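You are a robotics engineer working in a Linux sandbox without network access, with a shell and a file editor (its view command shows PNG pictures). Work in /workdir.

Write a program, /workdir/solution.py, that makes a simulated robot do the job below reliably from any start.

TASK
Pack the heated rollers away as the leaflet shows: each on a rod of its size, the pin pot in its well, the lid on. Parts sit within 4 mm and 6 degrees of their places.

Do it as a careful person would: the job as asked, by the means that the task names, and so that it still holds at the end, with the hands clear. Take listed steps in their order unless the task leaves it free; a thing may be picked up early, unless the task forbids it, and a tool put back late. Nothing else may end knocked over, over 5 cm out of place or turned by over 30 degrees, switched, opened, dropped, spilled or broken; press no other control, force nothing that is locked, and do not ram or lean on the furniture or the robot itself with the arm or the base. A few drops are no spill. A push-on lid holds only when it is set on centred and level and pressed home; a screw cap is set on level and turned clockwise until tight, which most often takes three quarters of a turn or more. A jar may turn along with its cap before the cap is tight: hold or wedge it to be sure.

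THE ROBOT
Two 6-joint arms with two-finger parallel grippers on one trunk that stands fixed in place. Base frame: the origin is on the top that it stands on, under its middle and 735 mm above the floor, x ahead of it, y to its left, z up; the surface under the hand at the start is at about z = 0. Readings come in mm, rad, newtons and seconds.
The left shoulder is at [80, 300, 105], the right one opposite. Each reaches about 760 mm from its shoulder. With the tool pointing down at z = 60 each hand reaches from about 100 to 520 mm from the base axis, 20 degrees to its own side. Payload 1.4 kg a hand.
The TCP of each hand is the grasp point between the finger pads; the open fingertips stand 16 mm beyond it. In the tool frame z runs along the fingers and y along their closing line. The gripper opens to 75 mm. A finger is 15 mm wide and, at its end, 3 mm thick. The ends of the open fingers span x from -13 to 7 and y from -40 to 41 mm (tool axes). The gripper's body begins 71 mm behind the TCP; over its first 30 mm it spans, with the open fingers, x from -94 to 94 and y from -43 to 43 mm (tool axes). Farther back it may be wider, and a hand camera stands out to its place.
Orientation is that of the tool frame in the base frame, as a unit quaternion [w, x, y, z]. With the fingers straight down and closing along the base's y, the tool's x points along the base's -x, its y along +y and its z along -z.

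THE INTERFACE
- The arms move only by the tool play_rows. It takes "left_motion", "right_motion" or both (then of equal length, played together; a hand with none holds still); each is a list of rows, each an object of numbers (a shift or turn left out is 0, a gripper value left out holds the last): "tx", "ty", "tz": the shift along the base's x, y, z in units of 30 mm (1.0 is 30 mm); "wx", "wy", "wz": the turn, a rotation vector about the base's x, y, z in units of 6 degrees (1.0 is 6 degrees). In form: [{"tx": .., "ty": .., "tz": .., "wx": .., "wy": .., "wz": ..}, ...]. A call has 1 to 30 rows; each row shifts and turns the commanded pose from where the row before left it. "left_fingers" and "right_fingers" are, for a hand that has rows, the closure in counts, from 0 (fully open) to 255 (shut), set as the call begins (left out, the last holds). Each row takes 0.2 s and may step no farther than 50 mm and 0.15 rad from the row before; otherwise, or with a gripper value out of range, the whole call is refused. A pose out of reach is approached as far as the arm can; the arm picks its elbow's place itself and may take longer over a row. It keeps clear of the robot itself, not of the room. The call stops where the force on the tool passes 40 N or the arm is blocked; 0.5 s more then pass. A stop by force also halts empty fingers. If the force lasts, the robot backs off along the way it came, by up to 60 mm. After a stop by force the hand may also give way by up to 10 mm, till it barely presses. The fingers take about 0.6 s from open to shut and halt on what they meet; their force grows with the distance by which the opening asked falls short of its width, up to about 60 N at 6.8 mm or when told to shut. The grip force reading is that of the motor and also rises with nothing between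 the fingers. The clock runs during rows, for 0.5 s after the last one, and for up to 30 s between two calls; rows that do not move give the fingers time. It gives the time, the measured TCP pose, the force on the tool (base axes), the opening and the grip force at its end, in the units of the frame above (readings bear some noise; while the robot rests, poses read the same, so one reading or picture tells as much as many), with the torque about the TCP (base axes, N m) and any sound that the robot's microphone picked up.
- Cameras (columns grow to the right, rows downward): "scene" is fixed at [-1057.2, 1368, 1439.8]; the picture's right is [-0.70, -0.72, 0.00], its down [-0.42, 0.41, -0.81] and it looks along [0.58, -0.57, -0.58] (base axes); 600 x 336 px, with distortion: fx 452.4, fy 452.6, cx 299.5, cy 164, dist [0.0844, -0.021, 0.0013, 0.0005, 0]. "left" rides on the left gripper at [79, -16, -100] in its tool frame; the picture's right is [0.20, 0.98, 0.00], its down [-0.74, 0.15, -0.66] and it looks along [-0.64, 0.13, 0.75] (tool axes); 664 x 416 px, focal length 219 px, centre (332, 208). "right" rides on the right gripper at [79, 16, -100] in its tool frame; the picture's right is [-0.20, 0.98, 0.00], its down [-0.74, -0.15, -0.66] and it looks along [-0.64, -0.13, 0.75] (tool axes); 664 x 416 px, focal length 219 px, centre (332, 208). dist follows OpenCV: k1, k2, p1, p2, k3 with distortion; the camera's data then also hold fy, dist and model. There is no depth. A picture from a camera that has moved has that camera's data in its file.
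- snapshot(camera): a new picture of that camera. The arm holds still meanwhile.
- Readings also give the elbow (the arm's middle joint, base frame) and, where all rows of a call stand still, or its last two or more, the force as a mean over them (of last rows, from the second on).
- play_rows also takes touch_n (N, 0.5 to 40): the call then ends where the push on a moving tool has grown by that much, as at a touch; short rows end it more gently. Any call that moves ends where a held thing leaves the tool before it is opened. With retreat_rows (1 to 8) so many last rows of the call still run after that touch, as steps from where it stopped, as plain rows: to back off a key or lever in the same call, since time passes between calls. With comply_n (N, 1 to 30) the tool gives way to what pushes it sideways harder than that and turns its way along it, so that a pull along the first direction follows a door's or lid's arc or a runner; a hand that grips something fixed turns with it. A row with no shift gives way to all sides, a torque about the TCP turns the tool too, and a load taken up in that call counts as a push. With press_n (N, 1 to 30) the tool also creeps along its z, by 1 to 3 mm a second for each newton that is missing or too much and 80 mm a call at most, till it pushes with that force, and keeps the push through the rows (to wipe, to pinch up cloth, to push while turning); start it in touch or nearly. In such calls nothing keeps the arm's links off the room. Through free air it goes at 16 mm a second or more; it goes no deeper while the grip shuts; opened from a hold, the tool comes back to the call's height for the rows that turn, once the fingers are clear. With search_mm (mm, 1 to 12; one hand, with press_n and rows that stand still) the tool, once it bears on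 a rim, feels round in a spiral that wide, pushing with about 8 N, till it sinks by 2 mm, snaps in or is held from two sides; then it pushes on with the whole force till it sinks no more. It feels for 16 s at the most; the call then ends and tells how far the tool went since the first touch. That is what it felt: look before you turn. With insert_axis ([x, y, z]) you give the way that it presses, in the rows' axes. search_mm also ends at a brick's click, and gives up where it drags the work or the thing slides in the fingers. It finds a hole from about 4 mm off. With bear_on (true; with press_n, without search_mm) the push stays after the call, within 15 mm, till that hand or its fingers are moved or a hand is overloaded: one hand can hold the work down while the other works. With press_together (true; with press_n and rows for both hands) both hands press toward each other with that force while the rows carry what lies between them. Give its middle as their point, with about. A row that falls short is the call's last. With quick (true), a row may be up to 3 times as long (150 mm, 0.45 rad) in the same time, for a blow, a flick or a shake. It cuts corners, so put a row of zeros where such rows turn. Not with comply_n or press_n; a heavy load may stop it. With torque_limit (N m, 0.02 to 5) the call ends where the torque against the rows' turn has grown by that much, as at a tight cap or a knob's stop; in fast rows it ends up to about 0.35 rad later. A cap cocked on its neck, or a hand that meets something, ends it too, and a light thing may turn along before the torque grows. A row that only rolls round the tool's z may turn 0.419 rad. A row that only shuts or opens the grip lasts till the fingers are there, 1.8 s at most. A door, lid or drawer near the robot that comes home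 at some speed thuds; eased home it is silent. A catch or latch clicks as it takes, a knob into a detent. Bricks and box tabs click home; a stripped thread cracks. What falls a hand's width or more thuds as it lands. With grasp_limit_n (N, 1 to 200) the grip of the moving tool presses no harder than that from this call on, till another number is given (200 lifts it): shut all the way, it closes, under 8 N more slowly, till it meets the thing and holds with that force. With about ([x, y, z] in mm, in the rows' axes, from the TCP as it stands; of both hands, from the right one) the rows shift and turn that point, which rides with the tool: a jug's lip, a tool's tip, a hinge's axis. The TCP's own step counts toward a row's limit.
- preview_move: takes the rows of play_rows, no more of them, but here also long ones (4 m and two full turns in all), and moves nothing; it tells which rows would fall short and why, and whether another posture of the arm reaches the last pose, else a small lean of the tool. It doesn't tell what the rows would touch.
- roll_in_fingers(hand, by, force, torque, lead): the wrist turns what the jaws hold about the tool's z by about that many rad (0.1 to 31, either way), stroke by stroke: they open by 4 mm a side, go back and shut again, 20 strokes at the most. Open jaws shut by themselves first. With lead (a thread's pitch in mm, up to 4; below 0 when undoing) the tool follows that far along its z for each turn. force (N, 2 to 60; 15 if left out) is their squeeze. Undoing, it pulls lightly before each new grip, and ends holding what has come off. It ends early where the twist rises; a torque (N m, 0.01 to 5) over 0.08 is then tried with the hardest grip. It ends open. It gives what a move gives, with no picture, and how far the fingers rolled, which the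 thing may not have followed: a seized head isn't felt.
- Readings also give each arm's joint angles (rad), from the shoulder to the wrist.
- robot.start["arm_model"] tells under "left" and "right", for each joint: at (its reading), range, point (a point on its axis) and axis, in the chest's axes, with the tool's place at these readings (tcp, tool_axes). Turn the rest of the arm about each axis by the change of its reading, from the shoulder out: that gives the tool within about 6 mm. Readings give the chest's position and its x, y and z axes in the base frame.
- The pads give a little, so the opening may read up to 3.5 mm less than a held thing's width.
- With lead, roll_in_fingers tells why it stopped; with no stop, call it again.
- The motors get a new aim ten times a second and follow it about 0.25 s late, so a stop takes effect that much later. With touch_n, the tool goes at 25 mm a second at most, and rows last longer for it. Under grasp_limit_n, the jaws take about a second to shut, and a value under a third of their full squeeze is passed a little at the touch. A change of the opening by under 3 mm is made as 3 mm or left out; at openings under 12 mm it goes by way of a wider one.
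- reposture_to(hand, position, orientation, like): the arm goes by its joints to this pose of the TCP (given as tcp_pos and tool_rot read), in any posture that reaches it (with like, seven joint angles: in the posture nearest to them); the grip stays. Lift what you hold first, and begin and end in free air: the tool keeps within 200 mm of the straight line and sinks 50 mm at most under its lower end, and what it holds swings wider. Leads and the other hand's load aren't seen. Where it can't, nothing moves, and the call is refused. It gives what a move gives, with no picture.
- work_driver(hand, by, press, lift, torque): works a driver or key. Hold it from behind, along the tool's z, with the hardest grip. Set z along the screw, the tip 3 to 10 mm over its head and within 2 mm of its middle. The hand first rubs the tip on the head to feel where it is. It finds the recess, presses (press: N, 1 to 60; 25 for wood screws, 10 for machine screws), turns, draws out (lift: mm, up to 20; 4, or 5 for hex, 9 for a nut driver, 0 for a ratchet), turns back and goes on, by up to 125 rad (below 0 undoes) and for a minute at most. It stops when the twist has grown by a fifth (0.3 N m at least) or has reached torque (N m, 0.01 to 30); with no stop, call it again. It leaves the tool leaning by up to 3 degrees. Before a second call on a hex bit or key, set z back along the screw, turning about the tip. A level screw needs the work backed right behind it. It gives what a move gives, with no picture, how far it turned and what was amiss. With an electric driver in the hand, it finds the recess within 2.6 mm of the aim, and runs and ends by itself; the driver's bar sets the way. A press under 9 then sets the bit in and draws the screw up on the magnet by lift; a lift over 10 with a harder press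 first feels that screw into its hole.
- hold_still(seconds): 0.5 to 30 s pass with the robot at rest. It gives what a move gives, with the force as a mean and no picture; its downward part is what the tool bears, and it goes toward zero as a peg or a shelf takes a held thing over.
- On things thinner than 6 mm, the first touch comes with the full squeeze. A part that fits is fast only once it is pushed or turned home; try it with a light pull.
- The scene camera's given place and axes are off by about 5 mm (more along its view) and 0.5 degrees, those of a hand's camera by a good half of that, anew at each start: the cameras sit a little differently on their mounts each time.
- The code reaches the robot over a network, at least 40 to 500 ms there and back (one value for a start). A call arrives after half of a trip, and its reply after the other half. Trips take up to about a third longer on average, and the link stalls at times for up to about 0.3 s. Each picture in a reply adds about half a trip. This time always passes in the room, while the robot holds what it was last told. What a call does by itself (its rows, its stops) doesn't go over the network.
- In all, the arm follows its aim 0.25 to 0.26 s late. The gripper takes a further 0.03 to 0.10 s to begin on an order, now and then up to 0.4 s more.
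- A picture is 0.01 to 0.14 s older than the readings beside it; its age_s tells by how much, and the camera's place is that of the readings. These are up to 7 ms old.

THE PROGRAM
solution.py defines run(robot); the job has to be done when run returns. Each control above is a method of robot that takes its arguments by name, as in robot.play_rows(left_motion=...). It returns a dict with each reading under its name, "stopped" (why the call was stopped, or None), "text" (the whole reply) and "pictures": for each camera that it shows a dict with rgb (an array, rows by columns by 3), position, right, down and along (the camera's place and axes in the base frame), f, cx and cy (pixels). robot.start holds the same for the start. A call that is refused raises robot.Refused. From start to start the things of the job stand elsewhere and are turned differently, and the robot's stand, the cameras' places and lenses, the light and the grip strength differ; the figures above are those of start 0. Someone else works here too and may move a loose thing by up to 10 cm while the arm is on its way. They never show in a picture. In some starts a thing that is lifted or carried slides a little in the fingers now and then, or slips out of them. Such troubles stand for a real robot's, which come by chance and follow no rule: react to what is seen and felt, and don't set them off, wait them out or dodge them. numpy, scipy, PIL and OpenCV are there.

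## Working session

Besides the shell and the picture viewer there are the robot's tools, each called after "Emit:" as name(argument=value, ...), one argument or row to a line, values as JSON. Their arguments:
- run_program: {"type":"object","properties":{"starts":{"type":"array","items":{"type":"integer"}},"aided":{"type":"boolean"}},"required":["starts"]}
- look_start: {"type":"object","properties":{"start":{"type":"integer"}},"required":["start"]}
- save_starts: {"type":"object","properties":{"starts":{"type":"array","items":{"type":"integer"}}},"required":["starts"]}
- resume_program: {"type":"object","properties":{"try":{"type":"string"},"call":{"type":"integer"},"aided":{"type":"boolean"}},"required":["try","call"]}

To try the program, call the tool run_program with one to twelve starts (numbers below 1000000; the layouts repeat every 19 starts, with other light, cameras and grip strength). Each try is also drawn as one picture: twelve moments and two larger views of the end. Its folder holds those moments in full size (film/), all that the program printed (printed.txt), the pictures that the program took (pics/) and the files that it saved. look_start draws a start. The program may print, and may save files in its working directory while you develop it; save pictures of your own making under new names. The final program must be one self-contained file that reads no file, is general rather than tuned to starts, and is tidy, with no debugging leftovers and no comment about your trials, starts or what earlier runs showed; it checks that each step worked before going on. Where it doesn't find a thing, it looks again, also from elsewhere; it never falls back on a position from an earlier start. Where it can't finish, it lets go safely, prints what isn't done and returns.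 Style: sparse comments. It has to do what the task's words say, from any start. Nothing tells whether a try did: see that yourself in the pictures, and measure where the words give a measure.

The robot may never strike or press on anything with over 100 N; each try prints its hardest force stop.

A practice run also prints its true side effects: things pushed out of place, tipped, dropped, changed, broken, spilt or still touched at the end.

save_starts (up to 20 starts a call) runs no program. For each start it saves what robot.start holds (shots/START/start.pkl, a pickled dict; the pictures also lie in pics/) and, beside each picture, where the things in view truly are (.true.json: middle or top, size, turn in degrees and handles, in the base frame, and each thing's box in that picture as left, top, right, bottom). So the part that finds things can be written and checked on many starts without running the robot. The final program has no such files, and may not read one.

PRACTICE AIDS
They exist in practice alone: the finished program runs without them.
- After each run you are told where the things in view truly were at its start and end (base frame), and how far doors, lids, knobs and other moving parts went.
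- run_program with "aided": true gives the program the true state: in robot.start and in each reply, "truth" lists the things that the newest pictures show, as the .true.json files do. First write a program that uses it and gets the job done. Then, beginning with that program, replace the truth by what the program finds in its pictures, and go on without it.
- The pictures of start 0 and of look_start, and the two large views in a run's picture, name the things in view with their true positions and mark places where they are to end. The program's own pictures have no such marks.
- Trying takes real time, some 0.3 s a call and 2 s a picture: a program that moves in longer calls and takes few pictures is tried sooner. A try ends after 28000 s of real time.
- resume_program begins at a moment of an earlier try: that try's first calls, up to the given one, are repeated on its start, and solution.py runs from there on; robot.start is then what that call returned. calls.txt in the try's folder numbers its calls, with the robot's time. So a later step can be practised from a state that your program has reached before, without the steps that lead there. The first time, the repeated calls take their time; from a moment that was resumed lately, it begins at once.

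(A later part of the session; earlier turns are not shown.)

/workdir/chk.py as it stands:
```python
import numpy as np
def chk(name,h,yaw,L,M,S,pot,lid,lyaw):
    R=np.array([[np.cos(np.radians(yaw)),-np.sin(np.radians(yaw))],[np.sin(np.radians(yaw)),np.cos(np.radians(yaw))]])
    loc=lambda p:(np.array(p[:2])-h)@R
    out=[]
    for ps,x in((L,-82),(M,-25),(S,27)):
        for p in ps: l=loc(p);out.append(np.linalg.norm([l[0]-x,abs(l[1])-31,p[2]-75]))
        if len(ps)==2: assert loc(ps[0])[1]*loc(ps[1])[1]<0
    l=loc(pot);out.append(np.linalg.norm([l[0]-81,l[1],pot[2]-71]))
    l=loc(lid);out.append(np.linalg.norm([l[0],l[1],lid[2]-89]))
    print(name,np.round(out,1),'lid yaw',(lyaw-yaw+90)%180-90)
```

```bash
cd /workdir && python -c "
from chk import chk
z=lambda h,*p:[(*q,h) for q in p]
def c(n,h,y,L,M,S,p,l,ly): chk(n,h,y,z(75,*L),z(75,*M),z(75,*S),(*p,71),(*l,89),ly)
c('209',[342,174],-99,[(386,249),(324,260)],[(315,203),(376,193)],[(307,151),(367,142)],(329,93),(342,173),-99)
c('212',[276,131],58,[(259,45),(206,78)],[(289,92),(237,127)],[(317,137),(264,171)],(320,200),(276,132),-122)
c('210',[306,139],171,[(391,156),(382,96)],[(325,104),(335,165)],[(275,113),(283,174)],(226,152),(305,139),-9)
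c('211',[350,156],173,[(435,176),(427,114)],[(371,122),(378,183)],[(319,128),(327,190)],(270,165),(350,156),-7)
c('213',[296,73],176,[(375,35),(380,97)],[(323,101),(319,40)],[(266,43),(271,105)],(214,78),(296,73),176)
c('214',[362,173],58,[(292,120),(345,86)],[(323,168),(375,135)],[(403,180),(349,212)],(404,242),(362,173),58)
c('215',[351,80],140,[(395,4),(434,52)],[(390,88),(351,40)],[(310,74),(350,121)],(290,133),(351,80),140)
c('216',[351,30],-95,[(327,114),(389,108)],[(385,51),(322,56)],[(318,5),(380,0)],(344,-51),(351,29),85)
c('217',[322,8],-177,[(405,-19),(401,43)],[(344,40),(348,-22)],[(296,-25),(293,37)],(241,2),(321,8),3)
c('218',[252,5],-4,[(168,-21),(172,41)],[(225,-25),(229,37)],[(277,-28),(281,33)],(334,-1),(252,4),-4)
c('219',[284,171],-175,[(363,210),(368,148)],[(311,143),(306,204)],[(260,138),(254,199)],(203,164),(284,170),5)
c('220',[243,25],29,[(157,11),(186,-42)],[(206,39),(236,-15)],[(282,10),(251,65)],(313,65),(243,25),-151)
"
```

```text
209 [1.3 0.3 0.6 1.  1.2 1.5 1.1 1. ] lid yaw 0
212 [0.2 0.3 1.4 0.9 0.6 0.7 1.1 1. ] lid yaw 0
210 [1.2 0.5 1.  0.9 0.7 1.2 0.3 1. ] lid yaw 0
211 [0.8 1.4 0.2 0.9 0.7 0.1 1.  0. ] lid yaw 0
213 [1.5 1.2 1.2 0.4 1.3 0.8 1.4 0. ] lid yaw 0
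214 [0.3 1.  0.6 0.4 0.7 1.1 1.  0. ] lid yaw 0
215 [1.2 1.  0.3 0.8 0.6 0.3 1.4 0. ] lid yaw 0
216 [0.5 1.  1.5 1.6 0.8 0.6 0.3 1. ] lid yaw 0
217 [0.6 1.3 1.4 0.7 0.9 0.7 1.8 1. ] lid yaw 0
218 [0.8 0.7 0.8 0.7 0.3 1.  1.2 1. ] lid yaw 0
219 [1.  0.8 0.9 0.2 0.3 0.7 0.3 1. ] lid yaw 0
220 [1.6 0.3 1.  0.8 1.  0.6 1.1 0. ] lid yaw 0
```

View /workdir/runs/033_start210/film.png

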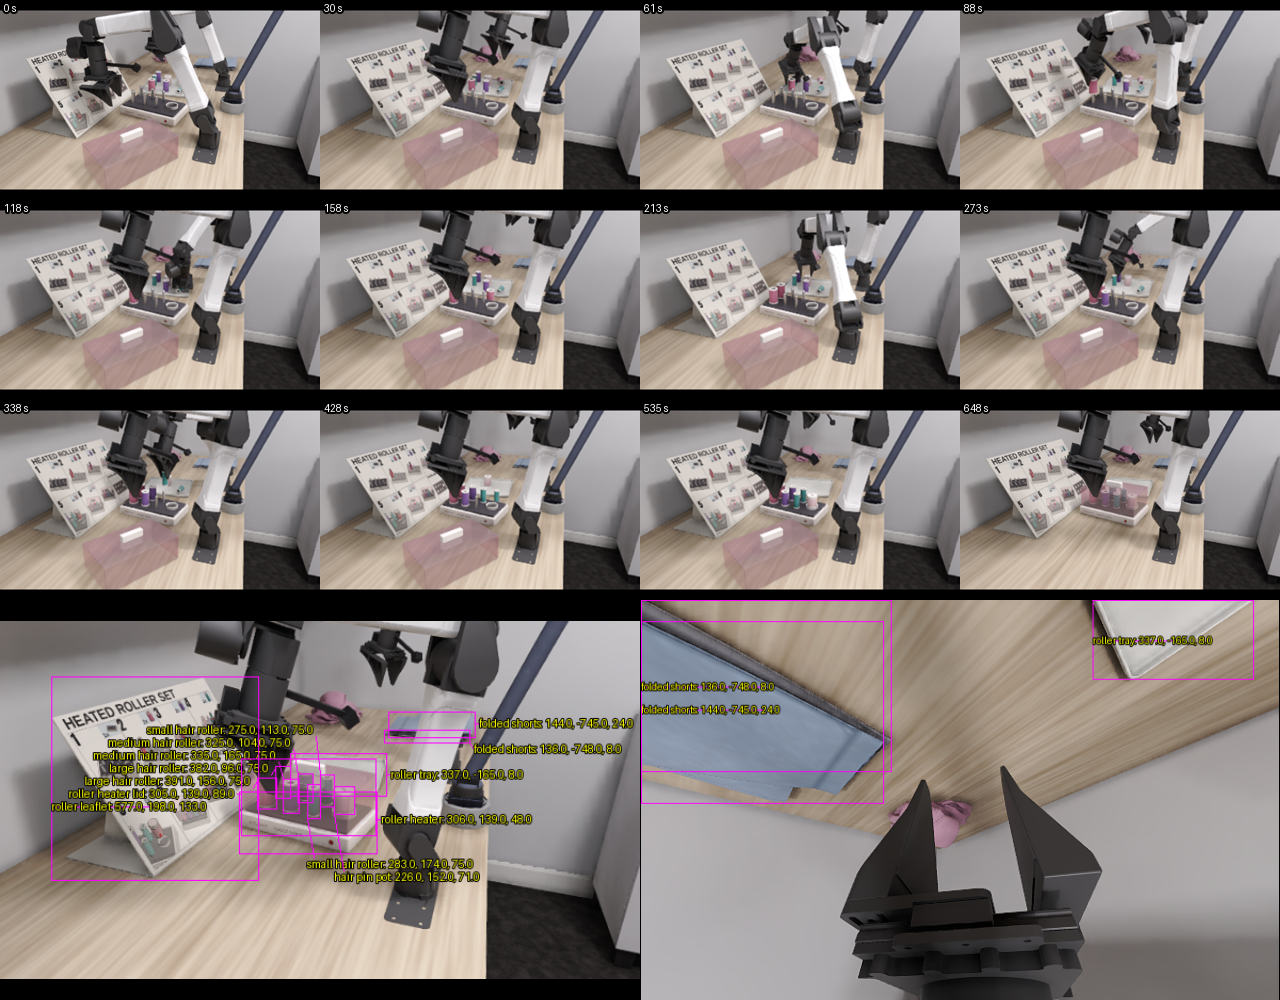

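Emit:
run_program(
  starts=[221,222,223,224,225,226,227],
)

```text
start 221: the program ran to its end; ended at 509 s after 299 calls; force stops 0; side effects: none; picture: runs/034_start221/film.png
truly, at the start (base frame, mm): roller heater middle [357.0, 75.0, 48.0], turned 156.0 degrees; large hair roller middle [408.0, -144.0, 35.0], turned -90.0 degrees; large hair roller middle [276.0, -268.0, 22.0], turned -168.0 degrees; medium hair roller middle [406.0, -280.0, 35.0], turned -90.0 degrees; medium hair roller middle [334.0, -144.0, 35.0], turned -90.0 degrees; small hair roller middle [412.0, -212.0, 35.0], turned -90.0 degrees; small hair roller middle [264.0, -160.0, 17.0], turned -10.0 degrees; hair pin pot middle [344.0, -240.0, 31.0], turned -90.0 degrees; roller heater lid middle [364.0, 414.0, 53.0], turned 151.0 degrees; roller tray middle [338.0, -210.0, 8.0], turned -90.0 degrees; roller leaflet middle [620.0, 69.0, 133.0], turned -92.0 degrees
truly, at the end (base frame, mm): roller heater middle [357.0, 75.0, 48.0], turned 156.0 degrees; large hair roller middle [419.0, 12.0, 75.0], turned -50.0 degrees; large hair roller middle [444.0, 69.0, 75.0], turned 142.0 degrees; medium hair roller middle [393.0, 93.0, 75.0], turned -39.0 degrees; medium hair roller middle [367.0, 36.0, 75.0], turned -65.0 degrees; small hair roller middle [320.0, 57.0, 75.0], turned -43.0 degrees; small hair roller middle [345.0, 114.0, 75.0], turned 112.0 degrees; hair pin pot middle [284.0, 108.0, 71.0], turned -31.0 degrees; roller heater lid middle [358.0, 75.0, 89.0], turned 156.0 degrees; roller tray middle [338.0, -210.0, 8.0], turned -90.0 degrees; folded shorts middle [144.0, -795.0, 24.0], turned -89.0 degrees; folded shorts middle [136.0, -798.0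, 8.0], turned -91.0 degrees
The rollers and the pin pot are packed and the lid is on.

start 222: the program ran to its end; ended at 479 s after 267 calls; force stops 0; side effects: none; picture: runs/034_start222/film.png
truly, at the start (base frame, mm): roller heater middle [365.0, -18.0, 48.0], turned 18.0 degrees; large hair roller middle [407.0, -250.0, 35.0], turned -91.0 degrees; large hair roller middle [274.0, -372.0, 22.0], turned -169.0 degrees; medium hair roller middle [404.0, -386.0, 35.0], turned -91.0 degrees; medium hair roller middle [333.0, -249.0, 35.0], turned -91.0 degrees; small hair roller middle [411.0, -318.0, 35.0], turned -91.0 degrees; small hair roller middle [263.0, -264.0, 17.0], turned -11.0 degrees; hair pin pot middle [342.0, -345.0, 31.0], turned -91.0 degrees; roller heater lid middle [271.0, 287.0, 53.0], turned -124.0 degrees; roller tray middle [337.0, -315.0, 8.0], turned -91.0 degrees; roller leaflet middle [623.0, -30.0, 133.0], turned -90.0 degrees
truly, at the end (base frame, mm): roller heater middle [365.0, -18.0, 48.0], turned 18.0 degrees; large hair roller middle [296.0, -73.0, 75.0], turned -48.0 degrees; large hair roller middle [277.0, -14.0, 75.0], turned -16.0 degrees; medium hair roller middle [332.0, 3.0, 75.0], turned -49.0 degrees; medium hair roller middle [351.0, -55.0, 75.0], turned -66.0 degrees; small hair roller middle [400.0, -40.0, 75.0], turned -55.0 degrees; small hair roller middle [381.0, 19.0, 75.0], turned 94.0 degrees; hair pin pot middle [442.0, 7.0, 71.0], turned -64.0 degrees; roller heater lid middle [365.0, -19.0, 89.0], turned -162.0 degrees; roller tray middle [338.0, -315.0, 8.0], turned -91.0 degrees
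The rollers and the pin pot are packed and the lid is on.

start 223: the program ran to its end; ended at 499 s after 274 calls; force stops 0; side effects: none; picture: runs/034_start223/film.png
truly, at the start (base frame, mm): roller heater middle [296.0, 66.0, 48.0], turned -18.0 degrees; large hair roller middle [402.0, -188.0, 35.0], turned -86.0 degrees; large hair roller middle [278.0, -320.0, 22.0], turned -164.0 degrees; medium hair roller middle [409.0, -324.0, 35.0], turned -86.0 degrees; medium hair roller middle [328.0, -193.0, 35.0], turned -86.0 degrees; small hair roller middle [410.0, -256.0, 35.0], turned -86.0 degrees; small hair roller middle [259.0, -213.0, 17.0], turned -6.0 degrees; hair pin pot middle [344.0, -288.0, 31.0], turned -86.0 degrees; roller heater lid middle [251.0, 367.0, 53.0], turned -112.0 degrees; roller tray middle [336.0, -259.0, 8.0], turned -86.0 degrees; roller leaflet middle [603.0, 3.0, 133.0], turned -86.0 degrees
truly, at the end (base frame, mm): roller heater middle [296.0, 66.0, 48.0], turned -18.0 degrees; large hair roller middle [209.0, 62.0, 75.0], turned -24.0 degrees; large hair roller middle [229.0, 122.0, 75.0], turned 88.0 degrees; medium hair roller middle [283.0, 103.0, 75.0], turned -4.0 degrees; medium hair roller middle [263.0, 44.0, 75.0], turned -39.0 degrees; small hair roller middle [312.0, 28.0, 75.0], turned -39.0 degrees; small hair roller middle [332.0, 88.0, 75.0], turned 87.0 degrees; hair pin pot middle [373.0, 40.0, 71.0], turned -35.0 degrees; roller heater lid middle [296.0, 66.0, 89.0], turned 162.0 degrees; roller tray middle [336.0, -259.0, 8.0], turned -86.0 degrees
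The rollers and the pin pot are packed and the lid is on.

start 224: the program ran to its end; ended at 644 s after 313 calls; force stops 0; side effects: none; picture: runs/034_start224/film.png
truly, at the start (base frame, mm): roller heater middle [319.0, 130.0, 48.0], turned -107.0 degrees; large hair roller middle [408.0, -94.0, 35.0], turned -90.0 degrees; large hair roller middle [276.0, -218.0, 22.0], turned -168.0 degrees; medium hair roller middle [406.0, -230.0, 35.0], turned -90.0 degrees; medium hair roller middle [334.0, -94.0, 35.0], turned -90.0 degrees; small hair roller middle [412.0, -162.0, 35.0], turned -90.0 degrees; small hair roller middle [264.0, -110.0, 17.0], turned -10.0 degrees; hair pin pot middle [344.0, -190.0, 31.0], turned -90.0 degrees; roller heater lid middle [331.0, 444.0, 53.0], turned -46.0 degrees; roller tray middle [338.0, -160.0, 8.0], turned -90.0 degrees; roller leaflet middle [611.0, 218.0, 133.0], turned -93.0 degrees
truly, at the end (base frame, mm): roller heater middle [319.0, 130.0, 48.0], turned -107.0 degrees; large hair roller middle [373.0, 199.0, 75.0], turned -56.0 degrees; large hair roller middle [314.0, 218.0, 75.0], turned -150.0 degrees; medium hair roller middle [298.0, 163.0, 75.0], turned -38.0 degrees; medium hair roller middle [356.0, 145.0, 75.0], turned -71.0 degrees; small hair roller middle [282.0, 113.0, 75.0], turned -43.0 degrees; small hair roller middle [341.0, 96.0, 75.0], turned 72.0 degrees; hair pin pot middle [296.0, 54.0, 71.0], turned -48.0 degrees; roller heater lid middle [319.0, 130.0, 89.0], turned -107.0 degrees; roller tray middle [338.0, -160.0, 8.0], turned -90.0 degrees; folded shorts middle [144.0, -745.0, 24.0], turned -89.0 degrees; folded shorts middle [136.0, -748.0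, 8.0], turned -91.0 degrees; roller leaflet middle [611.0, 218.0, 133.0], turned -93.0 degrees
truly, parts that move: pink gift box back wall turns from 90 (shut) to 0 (open) degrees: -0 at the start, -0 to -0 on the way, -0 at the end
The rollers and the pin pot are packed and the lid is on.

start 225: the program ran to its end; ended at 541 s after 278 calls; force stops 0; side effects: none; picture: runs/034_start225/film.png
truly, at the start (base frame, mm): roller heater middle [359.0, 236.0, 48.0], turned 151.0 degrees; large hair roller middle [398.0, 0.0, 35.0], turned -91.0 degrees; large hair roller middle [264.0, -122.0, 22.0], turned -169.0 degrees; medium hair roller middle [394.0, -136.0, 35.0], turned -91.0 degrees; medium hair roller middle [324.0, 1.0, 35.0], turned -91.0 degrees; small hair roller middle [401.0, -68.0, 35.0], turned -91.0 degrees; small hair roller middle [254.0, -14.0, 17.0], turned -11.0 degrees; hair pin pot middle [333.0, -95.0, 31.0], turned -91.0 degrees; roller heater lid middle [216.0, 554.0, 53.0], turned 139.0 degrees; roller leaflet middle [628.0, 184.0, 133.0], turned -91.0 degrees; roller tray middle [327.0, -65.0, 8.0], turned -91.0 degrees; pink pyjama shorts middle [522.0, -659.0, 34.0], its own corners (two of the hem, then the upper outer ends) [[476.0, -649.0, 1.0], [485.0, -778.0, 1.0], [589.0, -777.0, 6.0], [615.0, -629.0, 2.0]], the middle of its top edge [542.0, -735.0, 1.0], 18% lying open; folded shorts middle [136.0, -648.0, 8.0], turned -91.0 degrees; folded shorts middle [144.0, -645.0, 24.0], turned -89.0 degrees
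truly, at the end (base frame, mm): roller heater middle [359.0, 236.0, 48.0], turned 151.0 degrees; large hair roller middle [415.0, 169.0, 75.0], turned -51.0 degrees; large hair roller middle [445.0, 224.0, 75.0], turned 121.0 degrees; medium hair roller middle [396.0, 251.0, 75.0], turned -42.0 degrees; medium hair roller middle [365.0, 197.0, 75.0], turned -58.0 degrees; small hair roller middle [319.0, 222.0, 75.0], turned -60.0 degrees; small hair roller middle [349.0, 276.0, 75.0], turned 91.0 degrees; hair pin pot middle [287.0, 275.0, 71.0], turned -26.0 degrees; roller heater lid middle [359.0, 236.0, 89.0], turned -29.0 degrees; folded shorts middle [144.0, -645.0, 24.0], turned -89.0 degrees; folded shorts middle [136.0, -648.0, 8.0], turned -91.0 degrees; pink pyjama shorts middle [522.0, -659.0, 34.0], its own corners (two of the hem, then the upper outer ends) [[476.0, -649.0, 1.0], [485.0, -778.0, 1.0], [589.0, -777.0, 6.0], [615.0, -629.0, 2.0]], the middle of its top edge [542.0, -735.0, 1.0], 18% lying open; roller tray middle [327.0, -65.0, 8.0], turned -91.0 degrees
The rollers and the pin pot are packed and the lid is on.

start 226: the program ran to its end; ended at 487 s after 267 calls; force stops 0; side effects: none; picture: runs/034_start226/film.png
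truly, at the start (base frame, mm): roller heater middle [249.0, 24.0, 48.0], turned -65.0 degrees; large hair roller middle [408.0, -194.0, 35.0], turned -90.0 degrees; large hair roller middle [276.0, -318.0, 22.0], turned -168.0 degrees; medium hair roller middle [406.0, -330.0, 35.0], turned -90.0 degrees; medium hair roller middle [334.0, -194.0, 35.0], turned -90.0 degrees; small hair roller middle [412.0, -262.0, 35.0], turned -90.0 degrees; small hair roller middle [264.0, -210.0, 17.0], turned -10.0 degrees; hair pin pot middle [344.0, -290.0, 31.0], turned -90.0 degrees; roller heater lid middle [258.0, 359.0, 53.0], turned 118.0 degrees; roller tray middle [338.0, -260.0, 8.0], turned -90.0 degrees; roller leaflet middle [615.0, 46.0, 133.0], turned -92.0 degrees
truly, at the end (base frame, mm): roller heater middle [249.0, 24.0, 48.0], turned -65.0 degrees; large hair roller middle [186.0, 84.0, 75.0], turned -15.0 degrees; large hair roller middle [242.0, 110.0, 75.0], turned 146.0 degrees; medium hair roller middle [267.0, 60.0, 75.0], turned -55.0 degrees; medium hair roller middle [211.0, 33.0, 75.0], turned -69.0 degrees; small hair roller middle [289.0, 13.0, 75.0], turned -64.0 degrees; small hair roller middle [233.0, -14.0, 75.0], turned 101.0 degrees; hair pin pot middle [284.0, -50.0, 71.0], turned -29.0 degrees; roller heater lid middle [249.0, 24.0, 89.0], turned 115.0 degrees; roller tray middle [338.0, -260.0, 8.0], turned -90.0 degrees
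The rollers and the pin pot are packed and the lid is on.

start 227: the program ran to its end; ended at 566 s after 322 calls; force stops 0; side effects: none; picture: runs/034_start227/film.png
truly, at the start (base frame, mm): roller heater middle [364.0, 101.0, 48.0], turned 104.0 degrees; large hair roller middle [406.0, -142.0, 35.0], turned -90.0 degrees; large hair roller middle [273.0, -265.0, 22.0], turned -168.0 degrees; medium hair roller middle [403.0, -278.0, 35.0], turned -90.0 degrees; medium hair roller middle [332.0, -141.0, 35.0], turned -90.0 degrees; small hair roller middle [409.0, -210.0, 35.0], turned -90.0 degrees; small hair roller middle [262.0, -157.0, 17.0], turned -10.0 degrees; hair pin pot middle [341.0, -237.0, 31.0], turned -90.0 degrees; roller heater lid middle [325.0, 404.0, 53.0], turned 121.0 degrees; roller tray middle [335.0, -207.0, 8.0], turned -90.0 degrees; roller leaflet middle [595.0, 40.0, 133.0], turned -93.0 degrees
truly, at the end (base frame, mm): roller heater middle [364.0, 101.0, 48.0], turned 104.0 degrees; large hair roller middle [353.0, 14.0, 75.0], turned -92.0 degrees; large hair roller middle [414.0, 29.0, 75.0], turned 150.0 degrees; medium hair roller middle [400.0, 85.0, 75.0], turned -70.0 degrees; medium hair roller middle [340.0, 69.0, 75.0], turned -53.0 degrees; small hair roller middle [327.0, 120.0, 75.0], turned -27.0 degrees; small hair roller middle [387.0, 135.0, 75.0], turned 165.0 degrees; hair pin pot middle [345.0, 181.0, 71.0], turned -80.0 degrees; roller heater lid middle [364.0, 102.0, 89.0], turned 104.0 degrees; roller tray middle [335.0, -207.0, 8.0], turned -90.0 degrees; folded shorts middle [144.0, -795.0, 24.0], turned -89.0 degrees; folded shorts middle [136.0, -798.0,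 8.0], turned -91.0 degrees
Setback: the pin pot cannot be seen where expected.
The rollers and the pin pot are packed and the lid is on.
```

```bash
cd /workdir && cmp solution.py old/solution_031.py && echo same && grep -n "#" solution.py | cut -c1-150 && cat kin.py vis.py | grep -n '"""' | cut -c1-150
```

```text
same
204:# ---------------------------------------------------------------- pictures
206:# Corners of a finger in the tool frame; y counts outward from its pad.
225:        # The grey gripper gives the colour cast, the rest of the picture the exposure.
490:# ---------------------------------------------------------------- the things
723:# ---------------------------------------------------------------- the arms
746:        # The joints' lasting offsets and their passing play.
751:        # The camera's place on the hand as the readings have it, and as it truly is.
827:        # The camera's place is read more finely than the tool's.
880:            # What the arm falls short by in free air is added to the next move.
917:# ---------------------------------------------------------------- keeping track
1244:# ---------------------------------------------------------------- planning
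1484:        # The pot goes in below the tops of the rollers, which may hide it from the camera.
1490:            # A grasp turns out a little off its plan, so there should be reach to spare.
1602:# ---------------------------------------------------------------- the job
1604:# Places to look from: side, bearing (degrees, outward), distance from the arm's foot, height, lean.
1620:    # Moving about
1668:    # Looking
1728:    # Handling
1881:    # The order of work
1909:        # A part that will not be had is left for later.
67:    """Fingers down, leaning by `lean` toward `heading`; the camera is on the far side from it."""
76:    """Points along the sides of level rectangles."""
102:    """Which of the points P lie behind one of the solids, seen from the eye."""
118:    """Solids above the table top, to keep clear of."""
135:    """Kinematics of one arm: base yaw, three pitch joints, wrist yaw and roll."""
168:        """Joint angles (elbow up) for a tool pose, or None."""
193:        """Least distance (rad) of a posture from the joints' ends and from a stretched elbow."""
215:    """A hand camera's picture with the pose that the camera is believed to have."""
258:        """The pixels that a solid covers."""
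271:        """How near each (half-size) pixel is to an edge of this colouring that faces this way."""
287:    """Strength of an edge: the fall of L, a, b across it, weighed by key; key[3] weighs any change."""
300:    """Points on a thing's edges: place, tangent, outward side, colouring inside, weight."""
316:        """A level circle; part 1 keeps the arc that faces the eye, -1 the other one."""
326:        """The two contour lines of an upright cylinder."""
335:        """The contour of an upright box."""
352:    """T turned by x[3:] about a point and shifted by x[:3]."""
363:    """Turns a twist about one point into the same twist about another."""
371:    """Covariance of a twist about `middle`, from spreads (mm, degrees) of one about `about`."""
378:    """An outline laid over a picture."""
394:        """The three strongest edges along each point's normal: their offsets and strengths."""
407:        """How far each point moves along its normal (pixels) per unit of a twist."""
423:    """Pull a pose onto the picture's edges; cov is the spread about `prior` (twist about its origin)."""
448:    """Search the spread about a pose for the best match of an outline, then refine it."""
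```

```bash
cd /workdir && python -c "
from chk import chk
z=lambda h,*p:[(*q,h) for q in p]
def c(n,h,y,L,M,S,p,l,ly): chk(n,h,y,z(75,*L),z(75,*M),z(75,*S),(*p,71),(*l,89),ly)
c('221',[357,75],156,[(419,12),(444,69)],[(393,93),(367,36)],[(320,57),(345,114)],(284,108),(358,75),156)
c('222',[365,-18],18,[(296,-73),(277,-14)],[(332,3),(351,-55)],[(400,-40),(381,19)],(442,7),(365,-19),-162)
c('223',[296,66],-18,[(209,62),(229,122)],[(283,103),(263,44)],[(312,28),(332,88)],(373,40),(296,66),162)
c('224',[319,130],-107,[(373,199),(314,218)],[(298,163),(356,145)],[(282,113),(341,96)],(296,54),(319,130),-107)
c('225',[359,236],151,[(415,169),(445,224)],[(396,251),(365,197)],[(319,222),(349,276)],(287,275),(359,236),-29)
c('226',[249,24],-65,[(186,84),(242,110)],[(267,60),(211,33)],[(289,13),(233,-14)],(284,-50),(249,24),115)
c('227',[364,101],104,[(353,14),(414,29)],[(400,85),(340,69)],[(327,120),(387,135)],(345,181),(364,102),104)
"; cmp solution.py runs/034_start227/solution.py && echo "final file is the tested file"; grep -c . runs/03[234]_*/printed.txt; grep -il "thud" runs/03[234]_*/calls.txt
```

```text
221 [1.4 1.1 0.6 0.6 0.7 0.3 1.  1. ] lid yaw 0
222 [0.6 0.5 0.8 0.3 0.9 0.8 0.  1. ] lid yaw 0
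223 [0.6 1.8 1.2 0.4 0.2 1.1 1.  0. ] lid yaw 0
224 [0.5 0.8 1.3 0.2 0.6 0.9 1.6 0. ] lid yaw 0
225 [0.7 1.  0.1 0.9 1.4 1.4 1.2 0. ] lid yaw 0
226 [1.2 1.5 0.5 0.9 0.6 0.8 1.  0. ] lid yaw 0
227 [0.8 0.1 0.8 0.2 0.5 0.6 1.5 1. ] lid yaw 0
final file is the tested file
runs/032_start209/printed.txt:1
runs/032_start212/printed.txt:1
runs/033_start210/printed.txt:2
runs/033_start211/printed.txt:1
runs/033_start213/printed.txt:1
runs/033_start214/printed.txt:2
runs/033_start215/printed.txt:1
runs/033_start216/printed.txt:1
runs/033_start217/printed.txt:1
runs/033_start218/printed.txt:1
runs/033_start219/printed.txt:1
runs/033_start220/printed.txt:1
runs/034_start221/printed.txt:1
runs/034_start222/printed.txt:1
runs/034_start223/printed.txt:1
runs/034_start224/printed.txt:1
runs/034_start225/printed.txt:1
runs/034_start226/printed.txt:1
runs/034_start227/printed.txt:2
```

View /workdir/runs/034_start227/film.png

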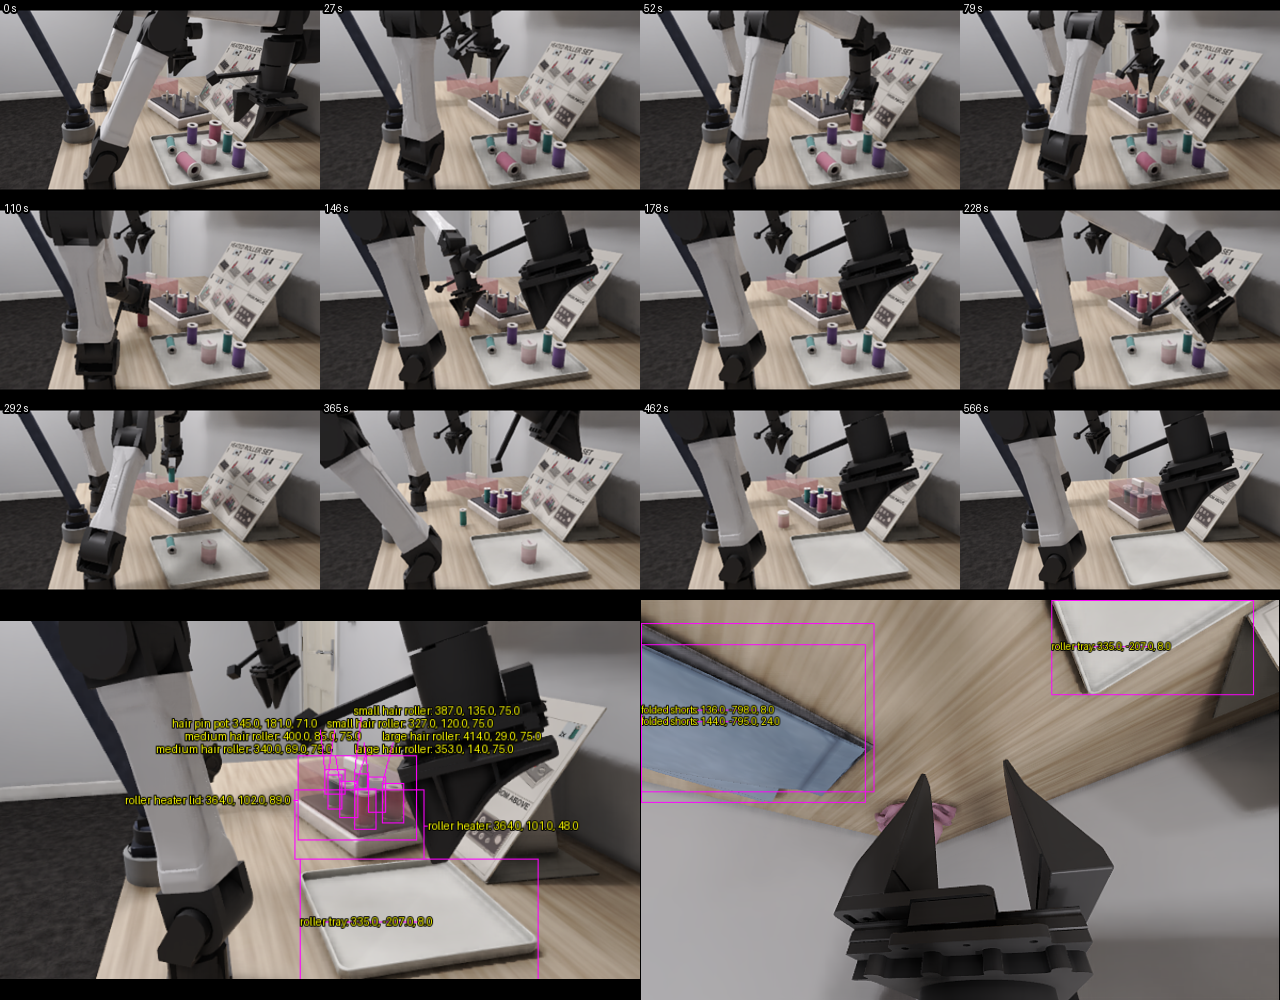

